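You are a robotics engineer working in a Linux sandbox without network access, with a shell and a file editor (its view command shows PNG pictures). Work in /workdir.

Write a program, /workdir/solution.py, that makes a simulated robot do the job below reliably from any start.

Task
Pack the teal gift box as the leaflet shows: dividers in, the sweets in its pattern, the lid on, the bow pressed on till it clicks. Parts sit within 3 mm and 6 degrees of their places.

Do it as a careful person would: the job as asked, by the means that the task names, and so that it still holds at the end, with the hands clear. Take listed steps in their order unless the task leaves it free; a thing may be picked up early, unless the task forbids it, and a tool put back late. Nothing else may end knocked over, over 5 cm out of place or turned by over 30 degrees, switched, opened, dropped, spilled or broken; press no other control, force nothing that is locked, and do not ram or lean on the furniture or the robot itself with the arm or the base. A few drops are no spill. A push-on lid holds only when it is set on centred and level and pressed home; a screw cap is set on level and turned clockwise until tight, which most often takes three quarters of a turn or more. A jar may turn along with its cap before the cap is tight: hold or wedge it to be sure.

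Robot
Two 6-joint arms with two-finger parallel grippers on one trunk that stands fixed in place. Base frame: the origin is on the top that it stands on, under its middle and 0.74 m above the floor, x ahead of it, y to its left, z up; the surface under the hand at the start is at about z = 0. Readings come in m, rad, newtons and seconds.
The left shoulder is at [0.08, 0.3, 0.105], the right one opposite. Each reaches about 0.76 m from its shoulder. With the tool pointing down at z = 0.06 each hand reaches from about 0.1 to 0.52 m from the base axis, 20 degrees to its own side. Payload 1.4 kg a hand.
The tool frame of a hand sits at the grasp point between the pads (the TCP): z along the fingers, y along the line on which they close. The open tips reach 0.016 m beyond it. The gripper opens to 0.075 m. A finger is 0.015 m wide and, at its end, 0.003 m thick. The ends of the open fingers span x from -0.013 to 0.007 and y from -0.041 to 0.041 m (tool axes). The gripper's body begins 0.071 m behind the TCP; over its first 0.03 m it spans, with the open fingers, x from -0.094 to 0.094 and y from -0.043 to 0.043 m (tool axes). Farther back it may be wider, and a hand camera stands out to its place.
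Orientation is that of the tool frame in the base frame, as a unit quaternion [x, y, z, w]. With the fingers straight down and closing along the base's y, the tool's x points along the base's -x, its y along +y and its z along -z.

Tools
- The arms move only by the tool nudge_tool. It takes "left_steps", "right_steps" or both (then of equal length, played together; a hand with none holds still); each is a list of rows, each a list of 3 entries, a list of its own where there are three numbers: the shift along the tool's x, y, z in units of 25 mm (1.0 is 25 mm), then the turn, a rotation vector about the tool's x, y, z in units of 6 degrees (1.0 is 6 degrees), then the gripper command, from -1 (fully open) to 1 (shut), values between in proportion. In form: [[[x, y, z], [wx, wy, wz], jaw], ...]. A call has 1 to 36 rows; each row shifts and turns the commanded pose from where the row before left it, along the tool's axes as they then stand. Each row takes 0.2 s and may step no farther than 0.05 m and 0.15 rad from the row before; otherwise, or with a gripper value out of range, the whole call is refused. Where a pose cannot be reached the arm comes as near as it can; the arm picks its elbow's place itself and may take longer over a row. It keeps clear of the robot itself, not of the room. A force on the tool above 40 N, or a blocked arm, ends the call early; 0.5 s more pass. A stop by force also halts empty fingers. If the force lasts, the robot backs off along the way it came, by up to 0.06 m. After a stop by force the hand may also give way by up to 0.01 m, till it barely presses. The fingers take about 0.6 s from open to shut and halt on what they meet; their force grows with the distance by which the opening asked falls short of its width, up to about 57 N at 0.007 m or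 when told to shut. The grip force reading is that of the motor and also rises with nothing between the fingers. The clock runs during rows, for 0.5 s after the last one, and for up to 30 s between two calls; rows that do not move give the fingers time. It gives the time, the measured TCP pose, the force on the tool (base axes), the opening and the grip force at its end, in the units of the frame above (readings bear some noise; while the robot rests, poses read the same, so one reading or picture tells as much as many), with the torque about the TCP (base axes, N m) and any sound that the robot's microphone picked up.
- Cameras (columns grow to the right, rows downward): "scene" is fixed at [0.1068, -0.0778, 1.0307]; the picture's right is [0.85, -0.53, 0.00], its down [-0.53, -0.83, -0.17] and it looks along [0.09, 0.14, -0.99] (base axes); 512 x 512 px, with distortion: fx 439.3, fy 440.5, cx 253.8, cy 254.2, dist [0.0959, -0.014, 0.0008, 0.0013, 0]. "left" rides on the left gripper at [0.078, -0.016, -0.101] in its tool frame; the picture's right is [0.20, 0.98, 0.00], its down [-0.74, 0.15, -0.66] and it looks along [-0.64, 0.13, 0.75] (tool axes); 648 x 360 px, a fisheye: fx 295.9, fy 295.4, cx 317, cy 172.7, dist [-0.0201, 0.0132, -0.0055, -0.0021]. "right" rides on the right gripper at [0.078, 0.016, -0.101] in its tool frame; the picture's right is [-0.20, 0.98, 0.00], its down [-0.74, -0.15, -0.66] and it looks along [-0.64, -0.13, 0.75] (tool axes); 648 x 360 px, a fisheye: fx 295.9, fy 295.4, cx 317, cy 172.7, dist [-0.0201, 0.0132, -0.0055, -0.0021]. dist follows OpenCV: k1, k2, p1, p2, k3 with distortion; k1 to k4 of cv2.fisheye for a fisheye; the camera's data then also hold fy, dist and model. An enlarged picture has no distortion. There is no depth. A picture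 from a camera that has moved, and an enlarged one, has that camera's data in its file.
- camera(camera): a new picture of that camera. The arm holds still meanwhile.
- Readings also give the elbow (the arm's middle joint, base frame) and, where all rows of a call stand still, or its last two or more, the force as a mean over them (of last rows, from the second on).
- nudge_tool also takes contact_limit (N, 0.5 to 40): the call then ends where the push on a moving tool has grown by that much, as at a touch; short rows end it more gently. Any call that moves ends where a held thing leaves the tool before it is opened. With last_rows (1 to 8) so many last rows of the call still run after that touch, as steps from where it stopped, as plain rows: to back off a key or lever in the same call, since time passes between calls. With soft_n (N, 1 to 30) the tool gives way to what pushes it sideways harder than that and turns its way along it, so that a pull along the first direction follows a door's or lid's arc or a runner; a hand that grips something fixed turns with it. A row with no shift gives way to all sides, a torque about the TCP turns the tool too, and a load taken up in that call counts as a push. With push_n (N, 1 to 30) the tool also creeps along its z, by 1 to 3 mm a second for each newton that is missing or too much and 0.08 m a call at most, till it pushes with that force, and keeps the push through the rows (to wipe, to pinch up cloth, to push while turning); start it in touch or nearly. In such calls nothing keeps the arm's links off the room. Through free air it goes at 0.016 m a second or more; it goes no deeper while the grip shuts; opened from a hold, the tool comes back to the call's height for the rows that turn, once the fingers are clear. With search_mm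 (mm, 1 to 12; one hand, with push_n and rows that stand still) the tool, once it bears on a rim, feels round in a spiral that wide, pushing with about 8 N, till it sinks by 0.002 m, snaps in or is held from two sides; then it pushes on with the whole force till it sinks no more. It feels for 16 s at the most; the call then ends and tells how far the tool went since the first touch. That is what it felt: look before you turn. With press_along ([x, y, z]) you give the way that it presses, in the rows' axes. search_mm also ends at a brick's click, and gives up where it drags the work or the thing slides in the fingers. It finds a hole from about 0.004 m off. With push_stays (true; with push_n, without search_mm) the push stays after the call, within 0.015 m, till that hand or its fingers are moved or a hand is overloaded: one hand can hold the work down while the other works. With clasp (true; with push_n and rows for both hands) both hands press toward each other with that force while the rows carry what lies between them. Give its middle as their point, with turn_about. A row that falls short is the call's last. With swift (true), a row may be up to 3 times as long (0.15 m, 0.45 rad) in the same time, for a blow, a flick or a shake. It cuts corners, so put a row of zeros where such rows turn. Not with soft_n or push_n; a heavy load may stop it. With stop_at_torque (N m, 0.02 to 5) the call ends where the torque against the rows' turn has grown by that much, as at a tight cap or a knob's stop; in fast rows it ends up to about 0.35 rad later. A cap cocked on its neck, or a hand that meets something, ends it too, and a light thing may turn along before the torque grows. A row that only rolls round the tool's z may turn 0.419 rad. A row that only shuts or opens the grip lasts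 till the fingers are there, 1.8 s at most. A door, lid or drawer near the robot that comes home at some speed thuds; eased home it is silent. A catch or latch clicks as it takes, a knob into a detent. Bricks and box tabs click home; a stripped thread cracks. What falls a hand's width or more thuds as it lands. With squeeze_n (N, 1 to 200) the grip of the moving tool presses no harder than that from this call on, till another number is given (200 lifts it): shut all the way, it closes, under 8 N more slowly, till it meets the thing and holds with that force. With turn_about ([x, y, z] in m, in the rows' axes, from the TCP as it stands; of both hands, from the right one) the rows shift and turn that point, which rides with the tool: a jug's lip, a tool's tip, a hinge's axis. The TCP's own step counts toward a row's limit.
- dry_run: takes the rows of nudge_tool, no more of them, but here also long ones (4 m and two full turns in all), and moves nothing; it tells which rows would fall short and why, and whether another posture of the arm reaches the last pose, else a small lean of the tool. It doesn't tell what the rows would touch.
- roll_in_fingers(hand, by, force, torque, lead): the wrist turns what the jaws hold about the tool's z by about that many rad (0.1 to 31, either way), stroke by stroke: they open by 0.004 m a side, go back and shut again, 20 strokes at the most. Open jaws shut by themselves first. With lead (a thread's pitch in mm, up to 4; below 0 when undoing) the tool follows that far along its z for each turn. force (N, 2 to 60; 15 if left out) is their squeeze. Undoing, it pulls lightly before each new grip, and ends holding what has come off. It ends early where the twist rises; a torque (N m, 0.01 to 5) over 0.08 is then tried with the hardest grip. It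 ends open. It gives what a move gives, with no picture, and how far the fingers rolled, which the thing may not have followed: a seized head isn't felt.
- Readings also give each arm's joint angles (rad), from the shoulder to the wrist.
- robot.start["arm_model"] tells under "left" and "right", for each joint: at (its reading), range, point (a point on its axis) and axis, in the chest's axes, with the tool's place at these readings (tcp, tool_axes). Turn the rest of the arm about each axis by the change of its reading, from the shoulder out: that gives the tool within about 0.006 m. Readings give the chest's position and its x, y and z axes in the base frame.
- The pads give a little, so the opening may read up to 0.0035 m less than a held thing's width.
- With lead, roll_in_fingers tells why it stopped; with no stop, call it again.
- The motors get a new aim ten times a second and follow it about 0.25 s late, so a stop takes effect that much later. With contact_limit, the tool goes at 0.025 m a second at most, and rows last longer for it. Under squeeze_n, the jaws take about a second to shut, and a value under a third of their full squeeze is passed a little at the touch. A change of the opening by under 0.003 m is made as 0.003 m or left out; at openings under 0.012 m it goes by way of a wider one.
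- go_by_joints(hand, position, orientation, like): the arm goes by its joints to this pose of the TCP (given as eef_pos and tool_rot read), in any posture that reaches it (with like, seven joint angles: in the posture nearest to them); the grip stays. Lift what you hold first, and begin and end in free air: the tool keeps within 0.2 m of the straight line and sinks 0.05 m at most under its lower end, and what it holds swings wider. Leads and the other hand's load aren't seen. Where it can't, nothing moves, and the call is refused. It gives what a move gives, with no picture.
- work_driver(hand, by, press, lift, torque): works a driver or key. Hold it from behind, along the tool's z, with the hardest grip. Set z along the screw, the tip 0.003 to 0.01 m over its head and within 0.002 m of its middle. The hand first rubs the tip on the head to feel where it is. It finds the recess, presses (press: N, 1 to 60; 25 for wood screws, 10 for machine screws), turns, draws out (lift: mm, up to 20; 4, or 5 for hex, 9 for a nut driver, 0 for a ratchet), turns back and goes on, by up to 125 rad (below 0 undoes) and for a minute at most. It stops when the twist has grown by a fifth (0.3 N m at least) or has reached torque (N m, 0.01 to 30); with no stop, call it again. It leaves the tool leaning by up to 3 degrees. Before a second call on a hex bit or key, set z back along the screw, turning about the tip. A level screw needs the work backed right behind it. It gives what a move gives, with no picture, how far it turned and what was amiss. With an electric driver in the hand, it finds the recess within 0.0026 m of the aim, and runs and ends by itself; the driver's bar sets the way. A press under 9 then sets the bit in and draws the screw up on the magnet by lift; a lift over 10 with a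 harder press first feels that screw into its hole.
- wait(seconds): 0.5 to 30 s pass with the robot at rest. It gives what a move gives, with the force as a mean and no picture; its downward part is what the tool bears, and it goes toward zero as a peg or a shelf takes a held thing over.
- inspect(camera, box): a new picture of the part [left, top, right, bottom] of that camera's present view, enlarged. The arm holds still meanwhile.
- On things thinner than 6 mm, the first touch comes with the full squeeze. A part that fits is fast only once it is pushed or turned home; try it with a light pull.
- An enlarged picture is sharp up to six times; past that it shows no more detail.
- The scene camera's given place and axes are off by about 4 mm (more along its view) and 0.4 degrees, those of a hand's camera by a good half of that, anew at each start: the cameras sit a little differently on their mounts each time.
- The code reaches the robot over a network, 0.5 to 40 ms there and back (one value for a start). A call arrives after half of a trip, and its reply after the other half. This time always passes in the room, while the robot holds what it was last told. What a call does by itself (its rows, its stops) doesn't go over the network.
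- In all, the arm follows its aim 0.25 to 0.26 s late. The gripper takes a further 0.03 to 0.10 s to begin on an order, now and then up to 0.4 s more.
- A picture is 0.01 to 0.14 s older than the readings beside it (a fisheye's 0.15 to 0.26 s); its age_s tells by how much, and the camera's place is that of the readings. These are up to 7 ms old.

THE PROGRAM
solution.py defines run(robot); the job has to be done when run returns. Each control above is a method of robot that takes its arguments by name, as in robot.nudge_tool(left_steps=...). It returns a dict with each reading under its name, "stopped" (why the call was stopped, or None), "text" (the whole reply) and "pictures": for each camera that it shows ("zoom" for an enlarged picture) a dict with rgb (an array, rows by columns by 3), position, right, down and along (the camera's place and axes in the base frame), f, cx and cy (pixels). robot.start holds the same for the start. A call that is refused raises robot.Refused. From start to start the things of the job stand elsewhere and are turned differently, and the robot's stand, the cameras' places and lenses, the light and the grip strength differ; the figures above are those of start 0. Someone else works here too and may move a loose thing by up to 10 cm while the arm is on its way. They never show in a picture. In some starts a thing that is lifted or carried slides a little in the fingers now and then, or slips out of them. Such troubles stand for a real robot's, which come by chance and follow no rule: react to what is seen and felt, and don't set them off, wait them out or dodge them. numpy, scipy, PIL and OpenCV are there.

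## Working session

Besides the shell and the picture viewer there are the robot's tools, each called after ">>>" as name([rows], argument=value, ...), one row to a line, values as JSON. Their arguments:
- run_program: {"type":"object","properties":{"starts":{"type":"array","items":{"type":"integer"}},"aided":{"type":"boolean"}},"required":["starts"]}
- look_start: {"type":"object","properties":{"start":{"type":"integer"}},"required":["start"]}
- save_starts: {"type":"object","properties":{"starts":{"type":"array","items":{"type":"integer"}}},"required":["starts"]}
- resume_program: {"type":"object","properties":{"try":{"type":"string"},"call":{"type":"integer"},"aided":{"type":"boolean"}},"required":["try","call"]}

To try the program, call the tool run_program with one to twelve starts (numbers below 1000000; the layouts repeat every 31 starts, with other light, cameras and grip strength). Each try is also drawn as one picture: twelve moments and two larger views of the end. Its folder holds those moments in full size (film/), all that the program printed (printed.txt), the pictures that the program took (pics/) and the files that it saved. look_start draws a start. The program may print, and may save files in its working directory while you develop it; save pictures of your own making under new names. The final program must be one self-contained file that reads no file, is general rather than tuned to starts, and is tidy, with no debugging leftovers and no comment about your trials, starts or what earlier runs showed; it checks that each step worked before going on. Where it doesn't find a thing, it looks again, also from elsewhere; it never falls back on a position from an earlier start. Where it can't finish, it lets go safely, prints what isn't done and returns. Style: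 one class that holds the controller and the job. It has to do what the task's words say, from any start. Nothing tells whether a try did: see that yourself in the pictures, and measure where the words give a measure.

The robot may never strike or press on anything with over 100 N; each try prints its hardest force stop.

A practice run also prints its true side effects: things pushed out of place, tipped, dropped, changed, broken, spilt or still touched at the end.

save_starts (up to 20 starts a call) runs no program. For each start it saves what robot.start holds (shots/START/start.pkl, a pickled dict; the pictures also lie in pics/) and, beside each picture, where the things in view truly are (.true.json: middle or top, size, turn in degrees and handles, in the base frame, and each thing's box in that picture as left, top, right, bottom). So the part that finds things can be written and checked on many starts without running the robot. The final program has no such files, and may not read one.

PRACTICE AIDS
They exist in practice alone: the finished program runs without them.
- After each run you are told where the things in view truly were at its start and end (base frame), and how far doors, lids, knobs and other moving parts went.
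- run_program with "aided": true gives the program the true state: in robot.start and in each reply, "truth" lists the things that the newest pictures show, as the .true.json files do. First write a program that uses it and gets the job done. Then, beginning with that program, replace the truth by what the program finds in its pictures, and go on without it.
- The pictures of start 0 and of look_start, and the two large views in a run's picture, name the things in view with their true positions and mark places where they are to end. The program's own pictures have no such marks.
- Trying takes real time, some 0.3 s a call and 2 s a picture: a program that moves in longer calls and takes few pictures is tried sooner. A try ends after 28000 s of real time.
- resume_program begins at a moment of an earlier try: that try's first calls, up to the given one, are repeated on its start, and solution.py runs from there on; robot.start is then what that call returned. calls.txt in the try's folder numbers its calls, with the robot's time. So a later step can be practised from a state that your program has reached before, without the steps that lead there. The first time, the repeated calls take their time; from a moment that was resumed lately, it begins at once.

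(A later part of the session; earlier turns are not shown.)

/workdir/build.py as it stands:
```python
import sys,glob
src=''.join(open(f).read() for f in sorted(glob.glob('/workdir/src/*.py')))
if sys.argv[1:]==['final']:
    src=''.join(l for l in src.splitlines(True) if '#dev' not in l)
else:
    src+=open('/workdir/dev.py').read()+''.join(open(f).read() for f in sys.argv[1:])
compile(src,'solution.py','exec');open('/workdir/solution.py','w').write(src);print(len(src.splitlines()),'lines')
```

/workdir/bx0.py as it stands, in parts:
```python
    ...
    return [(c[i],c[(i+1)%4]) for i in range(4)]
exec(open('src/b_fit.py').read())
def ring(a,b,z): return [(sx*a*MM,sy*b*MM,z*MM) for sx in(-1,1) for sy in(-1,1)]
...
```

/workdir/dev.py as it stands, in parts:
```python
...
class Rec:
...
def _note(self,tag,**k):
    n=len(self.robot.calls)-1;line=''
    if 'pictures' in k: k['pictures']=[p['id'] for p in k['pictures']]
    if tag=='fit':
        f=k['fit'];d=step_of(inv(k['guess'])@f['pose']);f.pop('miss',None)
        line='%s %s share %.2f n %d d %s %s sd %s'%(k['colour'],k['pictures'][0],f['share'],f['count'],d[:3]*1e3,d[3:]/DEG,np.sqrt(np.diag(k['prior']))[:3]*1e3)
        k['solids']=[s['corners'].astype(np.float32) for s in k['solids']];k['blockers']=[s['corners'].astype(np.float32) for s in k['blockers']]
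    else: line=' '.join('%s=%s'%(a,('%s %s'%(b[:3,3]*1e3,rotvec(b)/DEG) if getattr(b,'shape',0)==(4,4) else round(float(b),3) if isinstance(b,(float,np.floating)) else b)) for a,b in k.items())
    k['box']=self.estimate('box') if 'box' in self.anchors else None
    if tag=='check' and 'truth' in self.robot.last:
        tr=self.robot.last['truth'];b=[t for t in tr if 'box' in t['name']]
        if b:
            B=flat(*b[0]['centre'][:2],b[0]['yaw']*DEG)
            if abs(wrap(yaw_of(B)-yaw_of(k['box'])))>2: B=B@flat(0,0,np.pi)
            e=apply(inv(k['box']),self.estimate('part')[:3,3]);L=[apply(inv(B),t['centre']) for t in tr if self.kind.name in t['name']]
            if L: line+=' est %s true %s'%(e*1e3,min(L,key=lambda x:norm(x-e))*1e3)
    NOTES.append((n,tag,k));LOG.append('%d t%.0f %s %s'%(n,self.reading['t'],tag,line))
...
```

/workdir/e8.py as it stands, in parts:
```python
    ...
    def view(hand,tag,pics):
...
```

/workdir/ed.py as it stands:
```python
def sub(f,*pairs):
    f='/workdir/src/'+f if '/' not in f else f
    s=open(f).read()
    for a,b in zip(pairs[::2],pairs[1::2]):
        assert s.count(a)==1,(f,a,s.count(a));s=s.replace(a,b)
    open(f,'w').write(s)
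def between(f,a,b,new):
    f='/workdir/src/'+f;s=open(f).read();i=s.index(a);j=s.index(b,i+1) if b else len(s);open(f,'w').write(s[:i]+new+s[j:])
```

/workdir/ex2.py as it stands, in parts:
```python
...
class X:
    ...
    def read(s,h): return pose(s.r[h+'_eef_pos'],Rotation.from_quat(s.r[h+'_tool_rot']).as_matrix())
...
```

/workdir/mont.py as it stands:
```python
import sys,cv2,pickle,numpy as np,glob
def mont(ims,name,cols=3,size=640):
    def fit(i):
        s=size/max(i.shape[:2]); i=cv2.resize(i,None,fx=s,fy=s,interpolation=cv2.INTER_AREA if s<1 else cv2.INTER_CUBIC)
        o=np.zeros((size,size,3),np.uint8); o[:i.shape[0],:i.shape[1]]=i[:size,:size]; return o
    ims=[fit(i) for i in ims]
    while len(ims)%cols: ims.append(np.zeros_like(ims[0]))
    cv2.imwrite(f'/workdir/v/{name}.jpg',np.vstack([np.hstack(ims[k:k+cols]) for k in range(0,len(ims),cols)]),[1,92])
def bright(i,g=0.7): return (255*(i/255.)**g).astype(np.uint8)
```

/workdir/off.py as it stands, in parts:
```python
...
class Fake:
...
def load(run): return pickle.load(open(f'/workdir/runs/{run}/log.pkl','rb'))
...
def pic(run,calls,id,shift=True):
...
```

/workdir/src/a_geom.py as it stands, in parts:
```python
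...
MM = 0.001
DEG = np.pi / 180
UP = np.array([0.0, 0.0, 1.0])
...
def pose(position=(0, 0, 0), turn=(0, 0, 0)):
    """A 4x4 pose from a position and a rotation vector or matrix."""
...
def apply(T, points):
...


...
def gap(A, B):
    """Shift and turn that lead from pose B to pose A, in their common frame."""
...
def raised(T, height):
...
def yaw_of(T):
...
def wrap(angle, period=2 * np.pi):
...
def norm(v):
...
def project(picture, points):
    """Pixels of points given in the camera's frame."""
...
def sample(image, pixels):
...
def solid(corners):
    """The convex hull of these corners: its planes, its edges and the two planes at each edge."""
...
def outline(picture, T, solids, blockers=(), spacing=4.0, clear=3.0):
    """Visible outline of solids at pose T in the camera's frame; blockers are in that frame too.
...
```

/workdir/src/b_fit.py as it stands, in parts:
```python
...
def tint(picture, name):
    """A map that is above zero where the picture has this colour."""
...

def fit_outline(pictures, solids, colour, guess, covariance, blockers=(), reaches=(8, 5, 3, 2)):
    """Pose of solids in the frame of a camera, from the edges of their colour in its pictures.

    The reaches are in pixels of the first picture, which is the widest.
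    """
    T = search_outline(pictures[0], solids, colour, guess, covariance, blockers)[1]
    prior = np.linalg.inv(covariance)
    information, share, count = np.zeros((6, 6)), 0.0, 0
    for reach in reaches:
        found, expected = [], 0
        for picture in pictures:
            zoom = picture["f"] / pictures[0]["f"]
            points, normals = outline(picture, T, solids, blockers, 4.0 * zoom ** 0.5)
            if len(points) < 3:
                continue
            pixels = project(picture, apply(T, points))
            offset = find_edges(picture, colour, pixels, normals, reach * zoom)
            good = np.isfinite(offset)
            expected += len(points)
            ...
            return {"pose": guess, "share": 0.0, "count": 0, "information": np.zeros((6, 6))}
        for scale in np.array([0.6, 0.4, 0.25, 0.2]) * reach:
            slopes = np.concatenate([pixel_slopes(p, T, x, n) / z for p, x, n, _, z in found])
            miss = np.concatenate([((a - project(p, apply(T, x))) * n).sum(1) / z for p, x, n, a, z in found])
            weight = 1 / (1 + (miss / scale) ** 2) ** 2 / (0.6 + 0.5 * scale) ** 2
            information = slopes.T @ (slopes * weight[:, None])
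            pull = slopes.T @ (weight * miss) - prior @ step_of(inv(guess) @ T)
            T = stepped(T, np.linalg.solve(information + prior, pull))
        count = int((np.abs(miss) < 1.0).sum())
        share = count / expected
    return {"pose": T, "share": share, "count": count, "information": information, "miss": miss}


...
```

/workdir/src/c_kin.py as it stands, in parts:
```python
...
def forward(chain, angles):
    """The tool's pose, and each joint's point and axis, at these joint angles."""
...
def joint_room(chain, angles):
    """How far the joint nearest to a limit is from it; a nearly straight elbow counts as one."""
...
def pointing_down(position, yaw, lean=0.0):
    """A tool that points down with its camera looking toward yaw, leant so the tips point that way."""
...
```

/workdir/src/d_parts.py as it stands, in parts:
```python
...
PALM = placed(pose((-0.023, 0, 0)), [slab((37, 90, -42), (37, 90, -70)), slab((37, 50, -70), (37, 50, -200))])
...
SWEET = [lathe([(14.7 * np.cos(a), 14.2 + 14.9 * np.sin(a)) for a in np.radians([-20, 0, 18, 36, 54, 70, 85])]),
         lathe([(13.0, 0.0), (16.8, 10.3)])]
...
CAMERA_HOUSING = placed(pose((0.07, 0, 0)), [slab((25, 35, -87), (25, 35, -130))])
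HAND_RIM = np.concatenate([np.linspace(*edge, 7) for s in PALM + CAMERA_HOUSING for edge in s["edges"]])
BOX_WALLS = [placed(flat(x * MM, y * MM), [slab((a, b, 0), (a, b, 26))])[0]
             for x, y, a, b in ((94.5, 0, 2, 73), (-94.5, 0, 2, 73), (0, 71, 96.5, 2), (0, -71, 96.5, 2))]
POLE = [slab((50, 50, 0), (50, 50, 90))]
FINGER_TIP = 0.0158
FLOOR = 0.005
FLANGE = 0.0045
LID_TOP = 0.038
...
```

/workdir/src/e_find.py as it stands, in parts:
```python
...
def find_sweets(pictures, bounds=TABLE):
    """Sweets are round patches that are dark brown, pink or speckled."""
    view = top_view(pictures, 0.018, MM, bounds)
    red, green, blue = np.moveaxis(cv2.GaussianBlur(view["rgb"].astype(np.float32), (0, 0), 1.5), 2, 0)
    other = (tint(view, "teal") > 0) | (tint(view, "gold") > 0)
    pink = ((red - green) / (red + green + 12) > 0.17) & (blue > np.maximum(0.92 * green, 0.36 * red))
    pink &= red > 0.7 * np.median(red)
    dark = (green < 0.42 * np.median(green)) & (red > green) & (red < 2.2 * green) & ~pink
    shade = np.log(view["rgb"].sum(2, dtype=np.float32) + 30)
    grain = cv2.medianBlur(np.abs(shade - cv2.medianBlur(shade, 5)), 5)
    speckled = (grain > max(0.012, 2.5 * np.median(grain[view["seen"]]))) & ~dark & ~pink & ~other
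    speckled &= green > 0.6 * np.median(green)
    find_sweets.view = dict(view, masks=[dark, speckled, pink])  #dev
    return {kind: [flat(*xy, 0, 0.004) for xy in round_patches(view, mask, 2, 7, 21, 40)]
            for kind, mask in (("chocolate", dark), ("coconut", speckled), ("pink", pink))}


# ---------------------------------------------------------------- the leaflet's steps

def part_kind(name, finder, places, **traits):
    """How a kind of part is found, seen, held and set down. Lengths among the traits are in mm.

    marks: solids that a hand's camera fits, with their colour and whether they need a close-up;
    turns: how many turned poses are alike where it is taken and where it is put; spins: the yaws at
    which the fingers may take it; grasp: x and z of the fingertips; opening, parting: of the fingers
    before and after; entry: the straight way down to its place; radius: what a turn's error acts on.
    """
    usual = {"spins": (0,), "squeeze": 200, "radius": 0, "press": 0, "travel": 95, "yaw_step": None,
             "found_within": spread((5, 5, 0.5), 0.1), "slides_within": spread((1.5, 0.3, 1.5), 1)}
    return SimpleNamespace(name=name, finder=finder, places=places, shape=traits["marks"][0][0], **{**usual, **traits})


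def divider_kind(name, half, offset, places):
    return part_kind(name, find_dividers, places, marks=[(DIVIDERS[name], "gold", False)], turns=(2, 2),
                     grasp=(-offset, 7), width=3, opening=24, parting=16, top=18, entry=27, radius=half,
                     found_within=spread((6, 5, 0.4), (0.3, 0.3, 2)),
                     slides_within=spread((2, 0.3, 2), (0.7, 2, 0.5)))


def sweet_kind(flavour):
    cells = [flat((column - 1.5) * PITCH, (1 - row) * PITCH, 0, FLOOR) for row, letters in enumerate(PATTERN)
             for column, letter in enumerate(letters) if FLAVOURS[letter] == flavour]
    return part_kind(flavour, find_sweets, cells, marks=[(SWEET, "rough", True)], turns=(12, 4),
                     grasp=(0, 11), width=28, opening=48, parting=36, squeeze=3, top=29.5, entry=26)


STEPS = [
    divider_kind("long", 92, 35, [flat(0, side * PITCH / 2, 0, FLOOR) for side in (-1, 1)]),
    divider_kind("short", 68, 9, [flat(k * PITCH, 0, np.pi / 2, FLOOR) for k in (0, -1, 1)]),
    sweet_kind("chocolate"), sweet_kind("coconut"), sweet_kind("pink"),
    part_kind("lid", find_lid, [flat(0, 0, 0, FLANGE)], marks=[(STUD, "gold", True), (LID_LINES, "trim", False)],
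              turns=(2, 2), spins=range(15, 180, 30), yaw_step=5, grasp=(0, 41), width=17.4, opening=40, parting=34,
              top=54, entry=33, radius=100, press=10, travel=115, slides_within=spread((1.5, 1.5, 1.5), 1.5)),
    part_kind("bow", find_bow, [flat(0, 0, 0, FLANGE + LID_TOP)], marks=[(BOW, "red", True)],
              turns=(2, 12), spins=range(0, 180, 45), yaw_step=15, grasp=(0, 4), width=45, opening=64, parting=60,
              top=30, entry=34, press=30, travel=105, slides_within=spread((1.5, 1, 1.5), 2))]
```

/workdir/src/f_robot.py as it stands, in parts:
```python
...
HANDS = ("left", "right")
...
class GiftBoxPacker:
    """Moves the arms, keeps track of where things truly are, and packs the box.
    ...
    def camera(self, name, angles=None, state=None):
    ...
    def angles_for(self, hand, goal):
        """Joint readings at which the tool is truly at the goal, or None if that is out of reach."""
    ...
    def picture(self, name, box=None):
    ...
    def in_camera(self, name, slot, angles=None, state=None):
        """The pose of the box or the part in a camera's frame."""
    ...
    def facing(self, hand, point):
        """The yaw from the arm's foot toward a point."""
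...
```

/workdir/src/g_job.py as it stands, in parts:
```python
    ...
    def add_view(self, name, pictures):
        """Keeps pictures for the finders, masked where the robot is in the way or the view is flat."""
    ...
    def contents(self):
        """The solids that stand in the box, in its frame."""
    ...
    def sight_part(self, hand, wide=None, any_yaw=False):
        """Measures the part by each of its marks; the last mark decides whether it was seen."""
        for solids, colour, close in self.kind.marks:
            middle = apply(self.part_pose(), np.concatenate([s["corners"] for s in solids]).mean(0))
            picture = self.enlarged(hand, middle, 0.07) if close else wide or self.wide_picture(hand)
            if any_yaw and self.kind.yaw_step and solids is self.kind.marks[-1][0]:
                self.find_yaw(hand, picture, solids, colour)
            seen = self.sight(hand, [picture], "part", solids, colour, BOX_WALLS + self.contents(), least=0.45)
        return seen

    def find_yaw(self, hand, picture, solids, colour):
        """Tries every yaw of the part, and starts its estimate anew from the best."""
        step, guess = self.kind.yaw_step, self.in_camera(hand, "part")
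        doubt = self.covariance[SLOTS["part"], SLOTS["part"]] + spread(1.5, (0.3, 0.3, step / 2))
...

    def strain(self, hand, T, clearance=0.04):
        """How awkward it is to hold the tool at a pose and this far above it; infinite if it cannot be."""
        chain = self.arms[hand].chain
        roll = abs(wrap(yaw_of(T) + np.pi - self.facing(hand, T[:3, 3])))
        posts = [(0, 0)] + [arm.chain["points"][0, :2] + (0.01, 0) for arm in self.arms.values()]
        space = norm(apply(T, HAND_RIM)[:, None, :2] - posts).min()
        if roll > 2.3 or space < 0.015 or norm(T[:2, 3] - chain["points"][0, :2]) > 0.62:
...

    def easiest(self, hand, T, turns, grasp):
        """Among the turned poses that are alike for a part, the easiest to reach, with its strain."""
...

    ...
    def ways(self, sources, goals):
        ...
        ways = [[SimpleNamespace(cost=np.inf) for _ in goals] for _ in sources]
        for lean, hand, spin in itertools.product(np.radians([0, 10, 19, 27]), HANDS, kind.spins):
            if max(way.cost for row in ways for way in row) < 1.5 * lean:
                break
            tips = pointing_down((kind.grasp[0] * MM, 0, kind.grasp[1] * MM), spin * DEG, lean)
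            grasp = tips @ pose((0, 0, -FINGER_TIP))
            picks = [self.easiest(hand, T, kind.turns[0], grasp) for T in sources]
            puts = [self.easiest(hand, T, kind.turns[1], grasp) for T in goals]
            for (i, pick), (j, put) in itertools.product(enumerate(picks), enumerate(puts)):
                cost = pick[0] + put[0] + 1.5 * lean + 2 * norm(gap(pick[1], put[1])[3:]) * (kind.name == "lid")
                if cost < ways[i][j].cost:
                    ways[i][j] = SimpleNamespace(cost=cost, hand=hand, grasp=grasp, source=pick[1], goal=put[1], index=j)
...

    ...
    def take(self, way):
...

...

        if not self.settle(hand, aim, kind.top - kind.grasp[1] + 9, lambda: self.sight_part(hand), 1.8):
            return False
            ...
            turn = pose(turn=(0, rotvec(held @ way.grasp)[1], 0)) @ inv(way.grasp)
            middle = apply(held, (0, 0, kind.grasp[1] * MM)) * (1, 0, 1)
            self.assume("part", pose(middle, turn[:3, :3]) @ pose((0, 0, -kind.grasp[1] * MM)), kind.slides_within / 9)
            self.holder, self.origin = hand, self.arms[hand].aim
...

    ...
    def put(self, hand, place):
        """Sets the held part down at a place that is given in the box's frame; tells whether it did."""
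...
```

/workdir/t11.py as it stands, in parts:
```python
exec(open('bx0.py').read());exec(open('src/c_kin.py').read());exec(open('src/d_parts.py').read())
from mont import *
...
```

View /workdir/v/a.jpg

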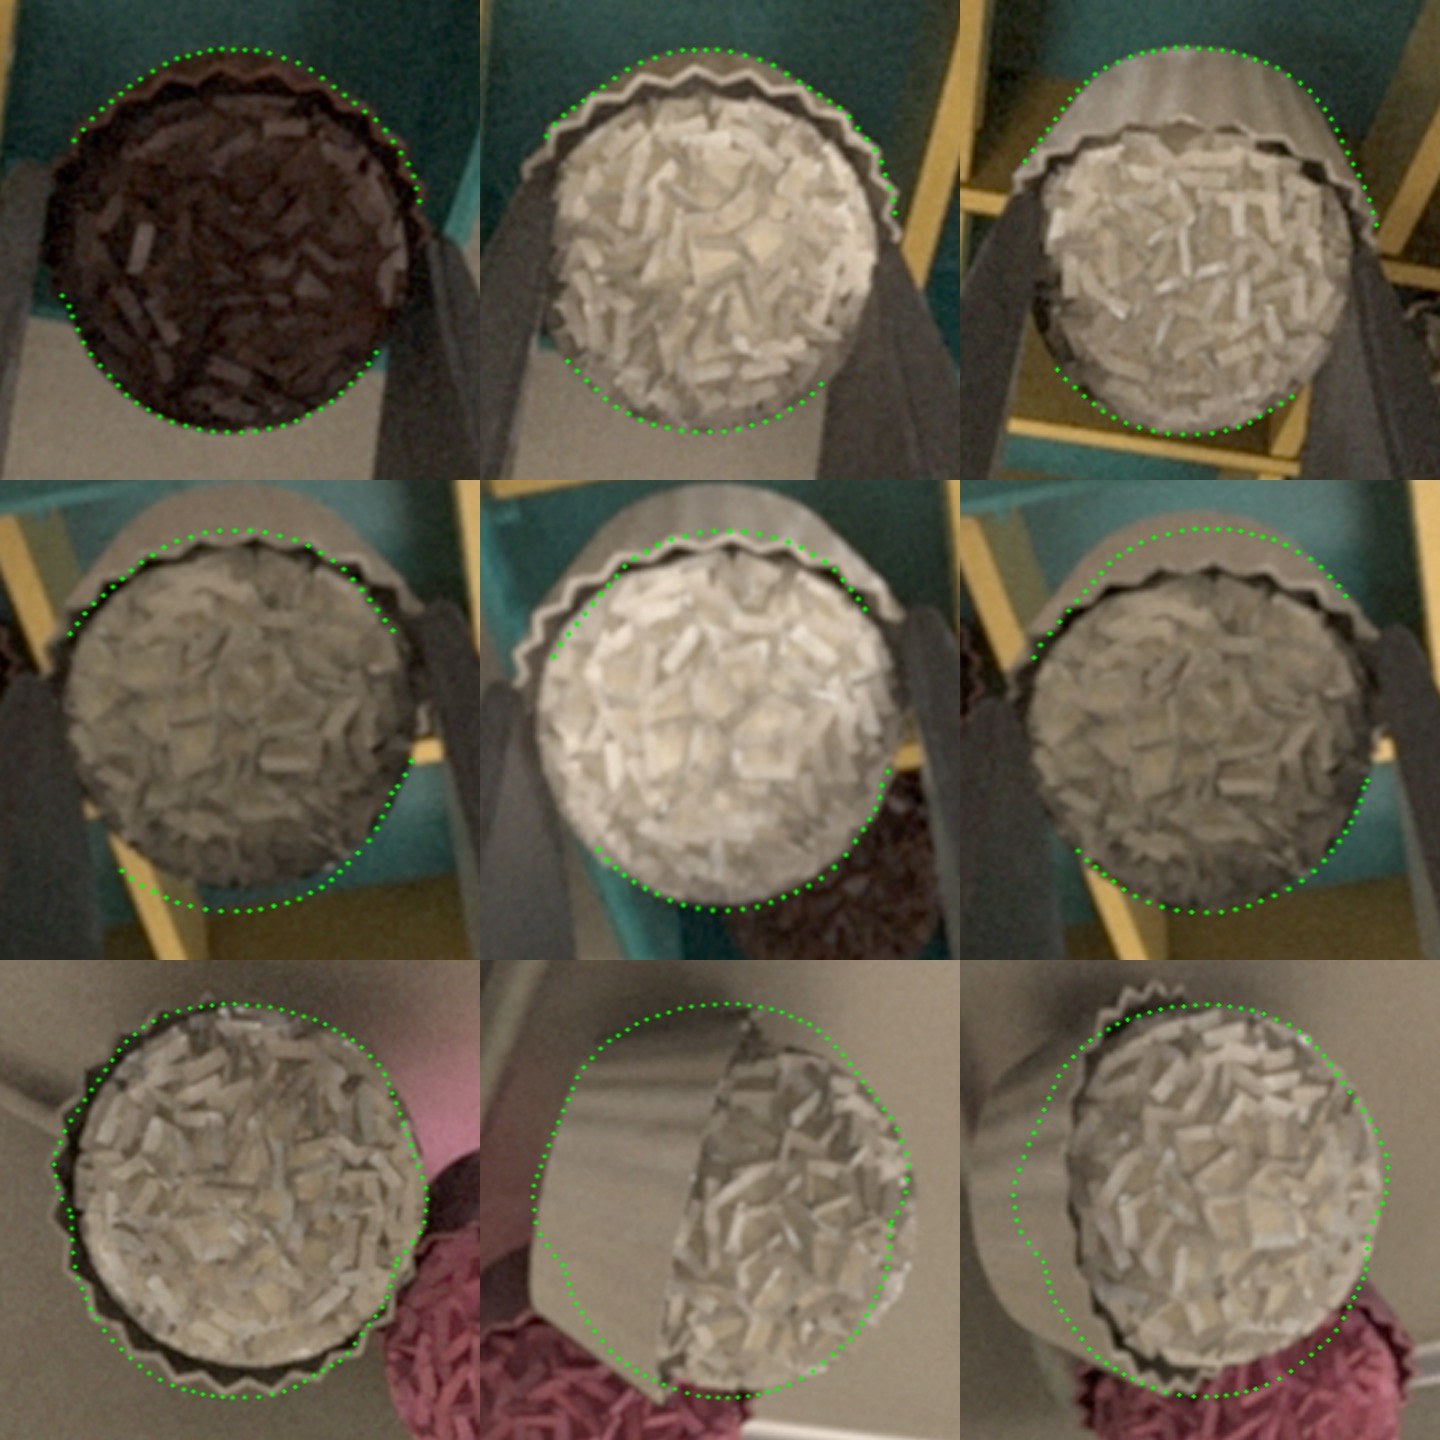

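```bash
cd /workdir
cat > t25.py <<'E'
exec(open('off.py').read())
run='017_start46';calls,notes,_=load(run)
out=[]
for n,tag,k in notes:
    if tag=='fit' and k['colour']=='rough':
        p=pic(run,calls,k['pictures'][0]);B=[solid(c) for c in k['blockers']]
        res=[]
        for c in (1,2,2.5):
            f=fit_outline([p],SWEET,'rough',k['guess'],2*k['prior'],B,np.array([8,5,3,2])*c)
            T=f['pose'];P,N=outline(p,T,SWEET,B)
            m=f.get('miss',np.zeros(0));res.append('%.2f/%.2f %s'%((np.abs(m)<c).sum()/max(1,len(P)),len(m)/max(1,len(P)),(apply(T,(0,0,.0142))-apply(k['fit']['pose'],(0,0,.0142)))*1e3))
        c=apply(T,(0,0,.0142));u=project(p,c);r=p['f']*0.0147/norm(c)
        g=u+0.6*r*np.random.default_rng(0).uniform(-1,1,(400,2))
        rgb=np.median(sample(p['rgb'],g),0);ro=np.median(sample(tint(p,'rough'),g))
        print(n,'%.2f'%k['fit']['share'],' | '.join(res),'r%.0f'%r,rgb.astype(int),np.median(p['rgb'][...,1]),'ro %.2f %.2f'%(ro,np.median(tint(p,'rough'))))
E
python t25.py | sed 's/  */ /g'
```

```text
181 0.69 0.69/0.88 [0. 0. 0.] | 0.84/0.89 [0. 0. 0.1] | 0.87/0.89 [-0. 0. 0.1] r61 [29 18 13] 84.0 ro -0.79 -1.05
183 0.56 0.56/0.72 [0. 0. 0.] | 0.69/0.81 [-0. -0. 0.1] | 0.80/0.84 [-0. -0. 0.3] r54 [21 11 8] 68.0 ro -0.77 -1.04
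190 0.61 0.61/0.69 [0. 0. 0.] | 0.63/0.76 [-0. 0. -0.] | 0.67/0.79 [-0. 0. -0.1] r52 [25 15 10] 67.0 ro -0.72 -1.01
194 0.70 0.70/0.80 [0. 0. 0.] | 0.77/0.82 [-0. -0. -0.4] | 0.82/0.83 [-0. -0. -0.3] r52 [24 14 9] 66.0 ro -0.73 -1.02
198 0.70 0.70/0.82 [0. 0. 0.] | 0.77/0.88 [ 0. -0. -0.1] | 0.79/0.88 [ 0. -0. -0.2] r52 [22 12 8] 62.0 ro -0.74 -1.01
205 0.41 0.40/0.60 [0. 0. 0.] | 0.56/0.69 [ 0.1 -0. -0. ] | 0.64/0.73 [ 0.1 -0. 0. ] r54 [25 14 9] 67.0 ro -0.74 -1.02
207 0.00 0.00/0.00 [0. 0. 0.] | 0.08/0.10 [-3.8 5.2 4.9] | 0.10/0.15 [-3.8 4.7 5.6] r58 [74 43 26] 45.0 ro -1.02 -1.02
218 0.03 0.03/0.06 [0. 0. 0.] | 0.13/0.20 [-0.9 -1.7 0.4] | 0.12/0.22 [-0.7 -1.5 0.2] r60 [52 32 22] 69.0 ro -0.95 -1.06
229 0.74 0.74/0.88 [0. 0. 0.] | 0.85/0.90 [ 0. 0. -0.2] | 0.88/0.91 [ 0. 0. -0.2] r61 [22 12 8] 73.0 ro -0.78 -1.04
231 0.56 0.55/0.75 [0. 0. 0.] | 0.72/0.87 [ 0. 0. -0.1] | 0.77/0.87 [ 0. 0. -0.] r54 [21 11 7] 74.0 ro -0.77 -1.05
238 0.58 0.59/0.75 [0. 0. 0.] | 0.69/0.84 [ 0. -0. -0.1] | 0.75/0.92 [ 0.1 -0. -0.2] r52 [30 17 12] 70.0 ro -0.72 -1.00
242 0.69 0.69/0.84 [0. 0. 0.] | 0.84/0.88 [ 0. -0. -0.2] | 0.84/0.94 [ 0. -0. -0.3] r52 [29 17 12] 70.0 ro -0.74 -1.00
246 0.75 0.75/0.88 [0. 0. 0.] | 0.86/0.89 [-0. -0. -0.3] | 0.88/0.94 [-0. -0. -0.3] r52 [30 18 12] 72.0 ro -0.73 -1.00
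250 0.88 0.86/0.92 [0. 0. 0.] | 0.95/0.97 [ 0. 0. -0.2] | 0.97/0.98 [ 0. 0. -0.2] r53 [27 15 10] 65.0 ro -0.74 -0.99
257 0.40 0.40/0.59 [0. 0. 0.] | 0.57/0.65 [-0. 0. 0.1] | 0.61/0.65 [-0.1 0. 0. ] r54 [25 14 9] 63.0 ro -0.74 -1.00
259 0.12 0.12/0.18 [0. 0. 0.] | 0.15/0.19 [ 0.2 -0. 1. ] | 0.16/0.28 [ 0.2 -0.2 1.8] r57 [59 34 21] 55.0 ro -0.98 -1.04
271 0.78 0.78/0.93 [0. 0. 0.] | 0.94/0.96 [-0. 0. -0.1] | 0.93/0.97 [-0. 0. -0.2] r60 [18 9 6] 75.0 ro -0.80 -1.05
273 0.79 0.79/0.97 [0. 0. 0.] | 0.94/0.98 [ 0. 0. -0.1] | 0.96/0.98 [ 0. 0. -0.1] r54 [21 12 7] 77.0 ro -0.78 -1.06
280 0.32 0.32/0.50 [0. 0. 0.] | 0.49/0.68 [ 0.1 -0. 0.5] | 0.56/0.76 [-0.3 -0.1 1.4] r52 [23 13 8] 82.0 ro -0.76 -1.04
281 0.36 0.37/0.58 [0. 0. 0.] | 0.53/0.72 [-0. -0.1 0.5] | 0.53/0.73 [-0.1 -0.2 0. ] r47 [19 10 6] 73.0 ro -0.76 -1.03
286 0.73 0.74/0.83 [0. 0. 0.] | 0.82/0.88 [-0. 0. -0.] | 0.85/0.91 [-0.1 0. -0.1] r51 [10 5 3] 39.0 ro -0.81 -0.94
290 0.74 0.75/0.84 [0. 0. 0.] | 0.80/0.81 [-0. -0. 0.2] | 0.75/0.78 [-0. -0. 0.1] r53 [11 6 3] 43.0 ro -0.81 -0.95
294 0.76 0.76/0.84 [0. 0. 0.] | 0.82/0.82 [ 0. -0. 0.1] | 0.81/0.84 [ 0. -0. 0.1] r52 [16 9 5] 50.0 ro -0.79 -0.96
298 0.74 0.74/0.80 [0. 0. 0.] | 0.80/0.83 [-0. -0. 0.] | 0.80/0.84 [ 0. -0. 0.] r52 [16 8 5] 50.0 ro -0.79 -0.97
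305 0.37 0.37/0.60 [0. 0. 0.] | 0.51/0.79 [ 0. -0. 0.3] | 0.56/0.83 [0. 0. 0.3] r54 [21 13 8] 59.0 ro -0.75 -0.99
310 0.68 0.68/0.82 [0. 0. 0.] | 0.81/0.82 [0. 0. 0.2] | 0.82/0.82 [0. 0. 0.2] r58 [13 7 5] 82.0 ro -0.82 -1.10
312 0.56 0.57/0.79 [0. 0. 0.] | 0.78/0.85 [ 0. -0. 0.9] | 0.80/0.83 [ 0. -0. 0.9] r53 [20 11 8] 88.0 ro -0.84 -1.11
320 0.33 0.33/0.42 [0. 0. 0.] | 0.43/0.65 [-0. 0. -0.2] | 0.48/0.69 [-0. 0. -0.1] r52 [15 8 5] 44.0 ro -0.84 -1.00
321 0.31 0.33/0.51 [0. 0. 0.] | 0.45/0.70 [ 0. 0. -0.2] | 0.44/0.67 [-0.1 0. -0.5] r54 [14 8 5] 41.0 ro -0.84 -1.00
326 0.45 0.44/0.64 [0. 0. 0.] | 0.53/0.75 [ 0.1 -0. -0.4] | 0.69/0.87 [-0.2 0. 0.5] r54 [28 17 13] 81.0 ro -0.77 -1.07
330 0.78 0.78/0.81 [0. 0. 0.] | 0.83/0.84 [ 0. -0. 0.2] | 0.84/0.84 [ 0. -0. 0.2] r51 [31 18 14] 69.0 ro -0.75 -1.05
334 0.68 0.67/0.75 [0. 0. 0.] | 0.77/0.81 [-0. 0. -0.] | 0.77/0.83 [-0. 0. -0.1] r51 [34 22 16] 79.0 ro -0.76 -1.07
338 0.71 0.71/0.76 [0. 0. 0.] | 0.77/0.80 [ 0. 0. -0.2] | 0.77/0.82 [ 0. 0. -0.2] r52 [30 18 14] 70.0 ro -0.77 -1.06
345 0.44 0.43/0.69 [0. 0. 0.] | 0.62/0.76 [-0. -0. 0.2] | 0.70/0.79 [ 0. -0. 0.2] r54 [33 20 15] 77.0 ro -0.75 -1.07
350 0.79 0.79/0.95 [0. 0. 0.] | 0.94/1.00 [ 0. -0. 0.1] | 0.95/1.00 [ 0. -0. 0.1] r60 [128 111 88] 63.0 ro -0.87 -1.01
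352 0.65 0.64/0.94 [0. 0. 0.] | 0.91/1.00 [-0. 0. -0.1] | 0.95/1.00 [-0.1 0. -0.1] r54 [149 130 104] 69.0 ro -0.85 -1.04
369 0.66 0.66/0.93 [0. 0. 0.] | 0.92/0.96 [ 0. -0. 0.2] | 0.95/0.96 [-0. -0. 0.3] r60 [120 104 82] 71.0 ro -0.84 -1.04
371 0.71 0.71/0.98 [0. 0. 0.] | 0.94/1.00 [ 0. 0. -0.1] | 0.97/1.00 [ 0. 0. -0.2] r54 [112 95 74] 76.0 ro -0.83 -1.05
378 0.35 0.35/0.60 [0. 0. 0.] | 0.65/0.77 [ 0. 0. -0.2] | 0.58/0.75 [ 0. -0.1 0. ] r52 [147 128 101] 59.0 ro -0.81 -0.98
379 0.45 0.46/0.66 [0. 0. 0.] | 0.58/0.78 [-0. 0. -0.4] | 0.62/0.78 [-0. 0.1 -0.5] r53 [141 122 97] 56.0 ro -0.81 -0.98
383 0.84 0.81/0.88 [0. 0. 0.] | 0.89/0.91 [-0. -0. -0.1] | 0.89/0.95 [-0. -0. -0.1] r52 [158 136 109] 65.0 ro -0.81 -1.00
387 0.81 0.82/0.88 [0. 0. 0.] | 0.88/0.91 [0. 0. 0.] | 0.89/0.96 [ 0. 0. -0.] r52 [142 122 97] 59.0 ro -0.80 -0.99
394 0.62 0.62/0.98 [0. 0. 0.] | 0.87/1.00 [ 0. 0. -0.2] | 0.99/1.00 [ 0. 0. -0.3] r54 [163 141 114] 63.0 ro -0.82 -0.99
396 0.65 0.65/0.89 [0. 0. 0.] | 0.86/0.93 [ 0. -0. 0.1] | 0.88/0.93 [ 0. -0. 0.1] r59 [91 77 60] 64.0 ro -0.80 -1.04
398 0.81 0.81/0.95 [0. 0. 0.] | 0.91/0.96 [ 0. -0. 0.] | 0.94/0.97 [ 0. -0. 0.] r54 [122 106 84] 74.0 ro -0.81 -1.06
417 0.56 0.56/0.79 [0. 0. 0.] | 0.77/0.85 [-0.1 0. 0.1] | 0.79/0.85 [-0.1 0. 0.1] r59 [76 64 49] 68.0 ro -0.75 -1.05
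419 0.56 0.56/0.73 [0. 0. 0.] | 0.74/0.84 [ 0.1 -0.3 0.7] | 0.73/0.86 [ 0. -0.1 0.2] r54 [107 92 71] 71.0 ro -0.80 -1.05
427 0.59 0.59/0.75 [0. 0. 0.] | 0.71/0.76 [-0.1 0. 0.1] | 0.75/0.81 [-0.1 0. 0.2] r53 [132 113 88] 86.0 ro -0.80 -1.02
431 0.61 0.61/0.71 [0. 0. 0.] | 0.71/0.75 [-0. -0.1 0.3] | 0.74/0.77 [-0. -0.1 0.4] r52 [123 107 82] 69.0 ro -0.78 -0.99
438 0.57 0.57/0.79 [0. 0. 0.] | 0.71/0.84 [-0. 0. -0.] | 0.81/0.87 [-0. 0. 0.] r54 [134 116 91] 57.0 ro -0.82 -0.96
443 0.54 0.54/0.75 [0. 0. 0.] | 0.73/0.86 [ 0. -0. 0.1] | 0.76/0.89 [0. 0. 0.1] r59 [95 81 64] 83.0 ro -0.80 -1.09
445 0.58 0.58/0.78 [0. 0. 0.] | 0.77/0.88 [-0. -0.1 0.2] | 0.80/0.88 [-0. -0.1 0.3] r54 [109 94 74] 90.0 ro -0.87 -1.10
452 0.23 0.23/0.30 [0. 0. 0.] | 0.25/0.59 [-0.1 -0. 0. ] | 0.28/0.62 [-0. -0. 0.2] r52 [70 60 44] 77.0 ro -0.81 -1.02
453 0.36 0.36/0.58 [0. 0. 0.] | 0.51/0.78 [-0.1 0.1 0.1] | 0.56/0.76 [ 0.1 0. -0.1] r50 [72 61 45] 77.0 ro -0.82 -1.02
457 0.42 0.42/0.56 [0. 0. 0.] | 0.56/0.72 [ 0.2 0.1 -1.2] | 0.60/0.62 [-0.1 0. -0.2] r48 [168 148 124] 69.0 ro -0.87 -1.04
458 0.45 0.45/0.62 [0. 0. 0.] | 0.61/0.69 [-0.1 0. 0.4] | 0.66/0.71 [-0. -0.2 -1.7] r49 [166 147 122] 68.0 ro -0.87 -1.04
462 0.29 0.28/0.38 [0. 0. 0.] | 0.47/0.66 [-0.3 1. 1.5] | 0.51/0.66 [-0.2 1.2 1.5] r49 [69 59 44] 76.0 ro -0.82 -1.02
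463 0.39 0.40/0.50 [0. 0. 0.] | 0.71/0.75 [-0.4 -0.3 -6.4] | 0.74/0.80 [-0.4 -0.2 -6.4] r53 [86 74 55] 86.0 ro -0.83 -1.03
480 0.38 0.38/0.59 [0. 0. 0.] | 0.56/0.81 [ 0. -0.1 0.4] | 0.62/0.85 [ 0.1 -0.2 0.6] r56 [105 90 70] 77.0 ro -0.84 -1.06
492 0.64 0.64/0.88 [0. 0. 0.] | 0.82/0.91 [ 0. -0. 0.] | 0.89/0.93 [ 0. -0. 0.1] r60 [132 115 91] 68.0 ro -0.86 -1.03
494 0.73 0.72/0.97 [0. 0. 0.] | 0.97/1.00 [ 0. 0. -0.1] | 1.00/1.00 [ 0. 0. -0.1] r54 [129 111 89] 71.0 ro -0.82 -1.04
501 0.54 0.54/0.74 [0. 0. 0.] | 0.70/0.82 [ 0. 0. -0.] | 0.74/0.88 [-0. 0. -0.] r52 [179 157 128] 75.0 ro -0.84 -1.00
505 0.75 0.75/0.84 [0. 0. 0.] | 0.80/0.88 [ 0. -0. -0.1] | 0.82/0.89 [ 0. -0. -0.1] r52 [155 134 109] 58.0 ro -0.82 -0.97
512 0.64 0.64/0.95 [0. 0. 0.] | 0.82/1.00 [-0. 0. -0.1] | 0.94/1.00 [-0. 0. -0.2] r54 [168 148 120] 58.0 ro -0.83 -0.97
516 0.20 0.20/0.40 [0. 0. 0.] | 0.39/0.52 [ 0.2 -0.7 2.4] | 0.44/0.61 [ 0.1 -0.6 2.3] r57 [110 95 76] 97.0 ro -0.79 -1.12
529 0.18 0.18/0.42 [0. 0. 0.] | 0.32/0.55 [ 0.1 -1.1 3.9] | 0.41/0.64 [ 0.6 -1.8 7.5] r54 [120 104 84] 87.0 ro -0.82 -1.11
541 0.34 0.34/0.61 [0. 0. 0.] | 0.51/0.76 [ 0. 0.1 -0.2] | 0.64/0.85 [-0.1 -0.4 1. ] r56 [86 73 54] 76.0 ro -0.81 -1.06
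554 0.34 0.34/0.46 [0. 0. 0.] | 0.41/0.62 [-0.3 0. 2.6] | 0.46/0.74 [-0.4 -0.1 3.7] r56 [100 87 69] 89.0 ro -0.90 -1.11
567 0.28 0.28/0.49 [0. 0. 0.] | 0.46/0.71 [ 0.3 -1. 3.5] | 0.58/0.77 [ 0.2 -1.5 5.1] r54 [73 61 46] 68.0 ro -0.80 -1.05
```

```bash
cd /workdir && python - <<'E'
from ed import *
sub('b_fit.py','''    information, share, count = np.zeros((6, 6)), 0.0, 0
    for reach in reaches:
''','''    information, share, count = np.zeros((6, 6)), 0.0, 0
    grain = 2.5 if colour == "rough" else 1.0
    for reach in grain * np.array([8, 5, 3, 2]):
''','count = int((np.abs(miss) < 1.0).sum())','count = int((np.abs(miss) < grain).sum())',
', blockers=(), reaches=(8, 5, 3, 2)):',', blockers=()):',
'    The reaches are in pixels of the first picture, which is the widest.\n','    Distances are in pixels of the first picture, which is the widest.\n',
', "information": information, "miss": miss}',', "information": information}')
sub('d_parts.py','HAND_RIM = np.concatenate([np.linspace(*edge, 7) for s in PALM + CAMERA_HOUSING for edge in s["edges"]])\n',
'HAND_CORNERS = MM * np.array([(0, 65, -42), (0, -65, -42), (-50, 60, -42), (-50, -60, -42), (97, -16, -87)])\n')
sub('e_find.py','''    find_sweets.view = dict(view, masks=[dark, speckled, pink])  #dev
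''','''    dark &= green < 0.6 * cv2.morphologyEx(green, cv2.MORPH_CLOSE, np.ones((45, 45), np.uint8))
    find_sweets.view = dict(view, masks=[dark, speckled, pink])  #dev
''','''

# ---------------------------------------------------------------- the leaflet's steps
''','''

def flavour_at(picture, middle):
    """The flavour of the sweet whose ball has this middle in the camera's frame."""
    spots = np.stack(np.meshgrid(*[np.linspace(-7, 7, 15) * MM] * 2, 0), -1) + middle
    red, green, blue = np.median(sample(tint(picture, "rgb"), project(picture, spots)).reshape(-1, 3), axis=0)
    light = np.percentile(picture["rgb"][..., 1], 75)
    flavour_at.last = (red, green, blue, light)  #dev
    if red < 0.55 * light and blue < 0.95 * green:
        return "chocolate"
    return "pink" if red > 1.45 * green else "coconut"


# ---------------------------------------------------------------- the leaflet's steps
''',
'''turns: how many turned poses are alike where it is taken and where it is put; spins: the yaws at
    which the fingers may take it; grasp: x and z of the fingertips; opening, parting: of the fingers
''','''turns: how many turned poses are alike where it is taken and where it is put; holds: the x and yaw
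    at which the fingers may take it; tips: their height on it; opening, parting: of the fingers
''','"spins": (0,),','"holds": [(0, 0)],','def divider_kind(name, half, offset, places):','def divider_kind(name, half, offsets, places):',
'grasp=(-offset, 7), width=3','holds=[(x, 0) for x in offsets], tips=7, width=3',
'grasp=(0, 11), width=28, opening=48, parting=36','tips=14, width=28, opening=46, parting=35',
'divider_kind("long", 92, 35,','divider_kind("long", 92, (-35, 35, 72),','divider_kind("short", 68, 9,','divider_kind("short", 68, (-9,),',
'spins=range(15, 180, 30), yaw_step=5, grasp=(0, 41)','holds=[(0, yaw) for yaw in range(15, 180, 30)], yaw_step=5, tips=41',
'spins=range(0, 180, 45), yaw_step=15, grasp=(0, 4)','holds=[(0, yaw) for yaw in range(0, 180, 45)], yaw_step=15, tips=4')
between('g_job.py','    def strain(','    def easiest(','''    def elbow_room(self, hand, T):
        """How far the hand at this pose is from the arms' shoulders and the camera's pole."""
        corners = apply(T, HAND_CORNERS * (1, 1 if hand == "left" else -1, 1))
        posts = [(0, 0)] + [arm.chain["points"][0, :2] for arm in self.arms.values()]
        needed = np.interp(corners[:, 2], (0.095, 0.14, 0.19), (0.068, 0.052, 0.03))
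        return (norm(corners[:, None, :2] - posts).min(1) - needed).min()

    def strain(self, hand, T, clearance=0.04):
        """How awkward it is to hold the tool at a pose and this far above it; infinite if it cannot be."""
        chain = self.arms[hand].chain
        roll = abs(wrap(yaw_of(T) + np.pi - self.facing(hand, T[:3, 3])))
        if roll > 2.3 or not 0.1 < norm(T[:2, 3] - chain["points"][0, :2]) < 0.62:
            return np.inf
        low = self.angles_for(hand, T)
        room = min(joint_room(chain, low), joint_room(chain, self.angles_for(hand, raised(T, clearance))))
        if room < 0.06:
            return np.inf
        space = min(self.elbow_room(hand, T), self.elbow_room(hand, forward(chain, low)[0]))
        return np.inf if space < 0.008 else 6 * max(0, 0.25 - room) + 0.1 * roll + 70 * max(0, 0.03 - space)

''')
sub('g_job.py','for lean, hand, spin in itertools.product(np.radians([0, 10, 19, 27]), HANDS, kind.spins):','for lean, hand, (x, yaw) in itertools.product(np.radians([0, 10, 19, 27]), HANDS, kind.holds):',
'''            tips = pointing_down((kind.grasp[0] * MM, 0, kind.grasp[1] * MM), spin * DEG, lean)
            grasp = tips @ pose((0, 0, -FINGER_TIP))
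''','''            grasp = pointing_down((x * MM, 0, kind.tips * MM), yaw * DEG, lean) @ pose((0, 0, -FINGER_TIP))
''','''cost = pick[0] + put[0] + 1.5 * lean + 2 * norm(gap(pick[1], put[1])[3:]) * (kind.name == "lid")
''','''cost = pick[0] + put[0] + 1.5 * lean + 0.006 * max(0, x)
                cost += 2 * norm(gap(pick[1], put[1])[3:]) * (kind.name == "lid")
''','kind.top - kind.grasp[1] + 9','kind.top - kind.tips + 9','apply(held, (0, 0, kind.grasp[1] * MM))','apply(held, (0, 0, kind.tips * MM))','pose((0, 0, -kind.grasp[1] * MM))','pose((0, 0, -kind.tips * MM))',
'''BOX_WALLS + self.contents(), least=0.45)
        return seen
''','''BOX_WALLS + self.contents(), least=0.45)
        if seen and solids is SWEET:
            seen = flavour_at(picture, apply(self.in_camera(hand, "part"), UP * BALL)) == self.kind.name
            self.note("flavour", ok=seen, rgb=np.array(flavour_at.last))  #dev
        return seen
''')
sub('d_parts.py','FINGER_TIP = 0.0158\n','FINGER_TIP = 0.0158\nBALL = 0.0142\n')
E
sed -i "s/f.pop('miss',None)//; s/k\['fit'\];d=step_of(inv(k\['guess'\])@f\['pose'\]);$/k['fit'];d=step_of(inv(k['guess'])@f['pose'])/" dev.py
python build.py; cat > t.py <<'E'
exec(open('t24.py').read().split('def rim')[0])
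e=np.array([p.elbow_room('left',d[1]) for d in D])*1e3
print(np.percentile(e,[0,5,50,95,100]));print([(D[i][0][:4],int(e[i])) for i in np.argsort(-e)[:14]]);print([(D[i][0][:4],int(e[i])) for i in np.argsort(e)[:8]])
E
python t.py; cat t13.py | head -40
```

```text
1517 lines
219
[-15.8  -7.3   0.4  19.9  32.4]
[((0, 0, 0.13, 30), 32), ((-45, 0, 0.13, 30), 32), ((45, 0, 0.13, 30), 32), ((0, -12, 0.1, 30), 27), ((45, 0, 0.1, 30), 24), ((0, 0, 0.1, 30), 24), ((-45, 0, 0.1, 30), 24), ((0, 12, 0.13, 30), 22), ((0, 0, 0.13, -55), 19), ((0, 0, 0.13, 55), 19), ((-45, 0, 0.13, 55), 19), ((45, 0, 0.13, 55), 19), ((0, -12, 0.075, 30), 19), ((45, 0, 0.05, 30), 19)]
[((0, 24, 0.13, 0), -15), ((0, 12, 0.1, 0), -15), ((45, 0, 0.1, 0), -14), ((0, 0, 0.1, 0), -14), ((-45, 0, 0.1, 0), -14), ((0, -12, 0.1, 0), -10), ((0, -12, 0.075, 95), -8), ((45, 0, 0.075, 0), -7)]
exec(open('off.py').read())
ims=[]
for i in(4,14,18,12):
    P=packer(i);p=dict(P.robot.start['pictures']['scene']);C=P.camera('scene');im=cv2.resize(bright(p['rgb'][...,::-1]),None,fx=1.5,fy=1.5)
    for z,col in((-.74,(0,0,255)),(0,(0,255,0))):
      for y in(-.4,-.5,-.6,-.7):
        u=project(p,apply(inv(C),np.linspace((-.6,y,z),(0 if z<0 else .7,y,z),20)))*1.5
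        if z==0:u=u[9:]
        cv2.polylines(im,[u.astype(np.int32)],False,col,1);cv2.putText(im,str(y),tuple(u[3].astype(int).tolist()),0,.5,col,1)
    ims.append(im[200:,300:])
mont(ims,'a',4,450)
```

```bash
cd /workdir && cat >> t.py <<'E'
s=[i for i,d in enumerate(D) if d[0][4]>0.1];print(np.percentile(e[s],[0,5,50,95,100]),[(D[i][0][:4],int(e[i])) for i in sorted(s,key=lambda i:-e[i])[:10]])
E
python t.py | tail -1; cat > t26.py <<'E'
exec(open('off.py').read())
def surveys(run):
    calls=load(run)[0];cur=[];out=[]
    for n,c in enumerate(calls):
        if c[0]=='inspect' and c[1]['camera']=='scene': cur.append(n)
        elif cur:
            if len(cur)>=5: out.append(cur)
            cur=[]
    return calls,out
def survey(run,calls,ns):
    P=GiftBoxPacker(Rec(Fake(dict(calls[0][2],pictures={c:pic(run,calls,'000_'+c,False) for c in calls[0][2]['pictures']}))))
    P.reading=calls[ns[0]-1][2]
    ps=[pic(run,calls,'%03d_zoom'%n) for n in ns]
    for q in ps: q['camera']=P.camera('scene')
    P.add_view('scene',ps);return P,ps
if __name__=='__main__':
  for run in sys.argv[1:]:
    calls,S=surveys(run)
    for ns in S[:5]:
        P,ps=survey(run,calls,ns);f=find_sweets(ps)
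        print(run,ns[0],{k:len(v) for k,v in f.items()},[(T[:2,3]*1e3).astype(int).tolist() for T in f['chocolate']])
E
python t26.py 017_start46 010_start31 010_start35 010_start38 010_start41 010_start53 010_start55 010_start61
```

```text
[-15.8  -7.7   0.   10.   19.2] [((45, 0, 0.05, 30), 19), ((0, -12, 0.1, 55), 18), ((45, 0, 0.025, 55), 15), ((45, 0, 0.025, 30), 12), ((0, 24, 0.05, 0), 12), ((0, 0, 0.1, -55), 10), ((0, 0, 0.1, 55), 10), ((45, 0, 0.1, 55), 10), ((-45, 0, 0.1, 55), 10), ((0, 24, 0.025, 30), 9)]
017_start46 3 {'chocolate': 6, 'coconut': 4, 'pink': 4} [[170, -170], [169, 8], [177, 361], [170, -111], [169, -51], [203, 391]]
017_start46 40 {'chocolate': 7, 'coconut': 4, 'pink': 4} [[170, -170], [170, -111], [169, -51], [169, 8], [186, 471], [201, 404], [172, 372]]
017_start46 209 {'chocolate': 4, 'coconut': 4, 'pink': 4} [[170, -170], [299, 240], [170, -111], [169, -52]]
017_start46 220 {'chocolate': 4, 'coconut': 4, 'pink': 4} [[170, -170], [299, 240], [170, -111], [169, -52]]
017_start46 261 {'chocolate': 4, 'coconut': 4, 'pink': 4} [[170, -170], [295, 104], [298, 241], [170, -111]]Traceback (most recent call last):
  File "/workdir/t26.py", line 18, in <module>
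    calls,S=surveys(run)
            ~~~~~~~^^^^^
  File "/workdir/t26.py", line 3, in surveys
    calls=load(run)[0];cur=[];out=[]
          ~~~~^^^^^
  File "<string>", line 9, in load
FileNotFoundError: [Errno 2] No such file or directory: '/workdir/runs/010_start31/log.pkl'
```

```bash
cd /workdir && python - <<'E'
from ed import *
sub('e_find.py','''    dark &= green < 0.6 * cv2.morphologyEx(green, cv2.MORPH_CLOSE, np.ones((45, 45), np.uint8))
''','''    dark &= green < 0.6 * cv2.medianBlur(view["rgb"][..., 1], 71)
''')
sub('d_parts.py','(0, 65, -42), (0, -65, -42), (-50, 60, -42)','(10, 66, -42), (10, -66, -42), (-50, 60, -42)')
E
python build.py; ls runs/*/log.pkl | tr '\n' ' '; python t26.py 017_start46 012_start35 012_start38 012_start53 013_start31 | cut -c1-170; python t.py | tail -1
```

```text
1517 lines
runs/004_start2/log.pkl runs/005_start2/log.pkl runs/006_start2/log.pkl runs/006_start33/log.pkl runs/007_start2/log.pkl runs/011_start31/log.pkl runs/011_start46/log.pkl runs/012_start35/log.pkl runs/012_start38/log.pkl runs/012_start46/log.pkl runs/012_start53/log.pkl runs/013_start31/log.pkl runs/013_start38/log.pkl runs/014_start31/log.pkl runs/014_start38/log.pkl runs/015_start31/log.pkl runs/015_start38/log.pkl runs/016_start31/log.pkl runs/016_start38/log.pkl runs/017_start38/log.pkl runs/017_start46/log.pkl runs/018_start38/log.pkl 017_start46 3 {'chocolate': 4, 'coconut': 4, 'pink': 4} [[170, -170], [169, 8], [170, -111], [169, -51]]
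017_start46 40 {'chocolate': 4, 'coconut': 4, 'pink': 4} [[170, -170], [170, -111], [169, -51], [169, 8]]
017_start46 209 {'chocolate': 4, 'coconut': 4, 'pink': 4} [[170, -170], [299, 241], [170, -111], [169, -52]]
017_start46 220 {'chocolate': 4, 'coconut': 4, 'pink': 4} [[170, -170], [299, 241], [170, -111], [169, -52]]
017_start46 261 {'chocolate': 4, 'coconut': 4, 'pink': 4} [[170, -170], [170, -111], [295, 106], [301, 241]]
[-16.8 -11.4  -3.1   7.7  19.2] [((45, 0, 0.05, 30), 19), ((45, 0, 0.025, 30), 12), ((0, 24, 0.05, 0), 12), ((45, 0, 0.025, 95), 11), ((0, -12, 0.1, 55), 9), ((0, 24, 0.075, 0), 9), ((0, 12, 0.025, 0), 8), ((0, 0, 0.05, -30), 8), ((0, 24, 0.025, 30), 7), ((0, 0, 0.025, -30), 7)]Traceback (most recent call last):
  File "/workdir/t26.py", line 20, in <module>
    P,ps=survey(run,calls,ns);f=find_sweets(ps)
         ~~~~~~^^^^^^^^^^^^^^
  File "/workdir/t26.py", line 15, in survey
    P.add_view('scene',ps);return P,ps
    ~~~~~~~~~~^^^^^^^^^^^^
  File "<string>", line 1082, in add_view
  File "<string>", line 862, in blockers
  File "<string>", line 854, in arm_shapes
  File "<string>", line 764, in read_angles
KeyError: 'left_joint angles'
```

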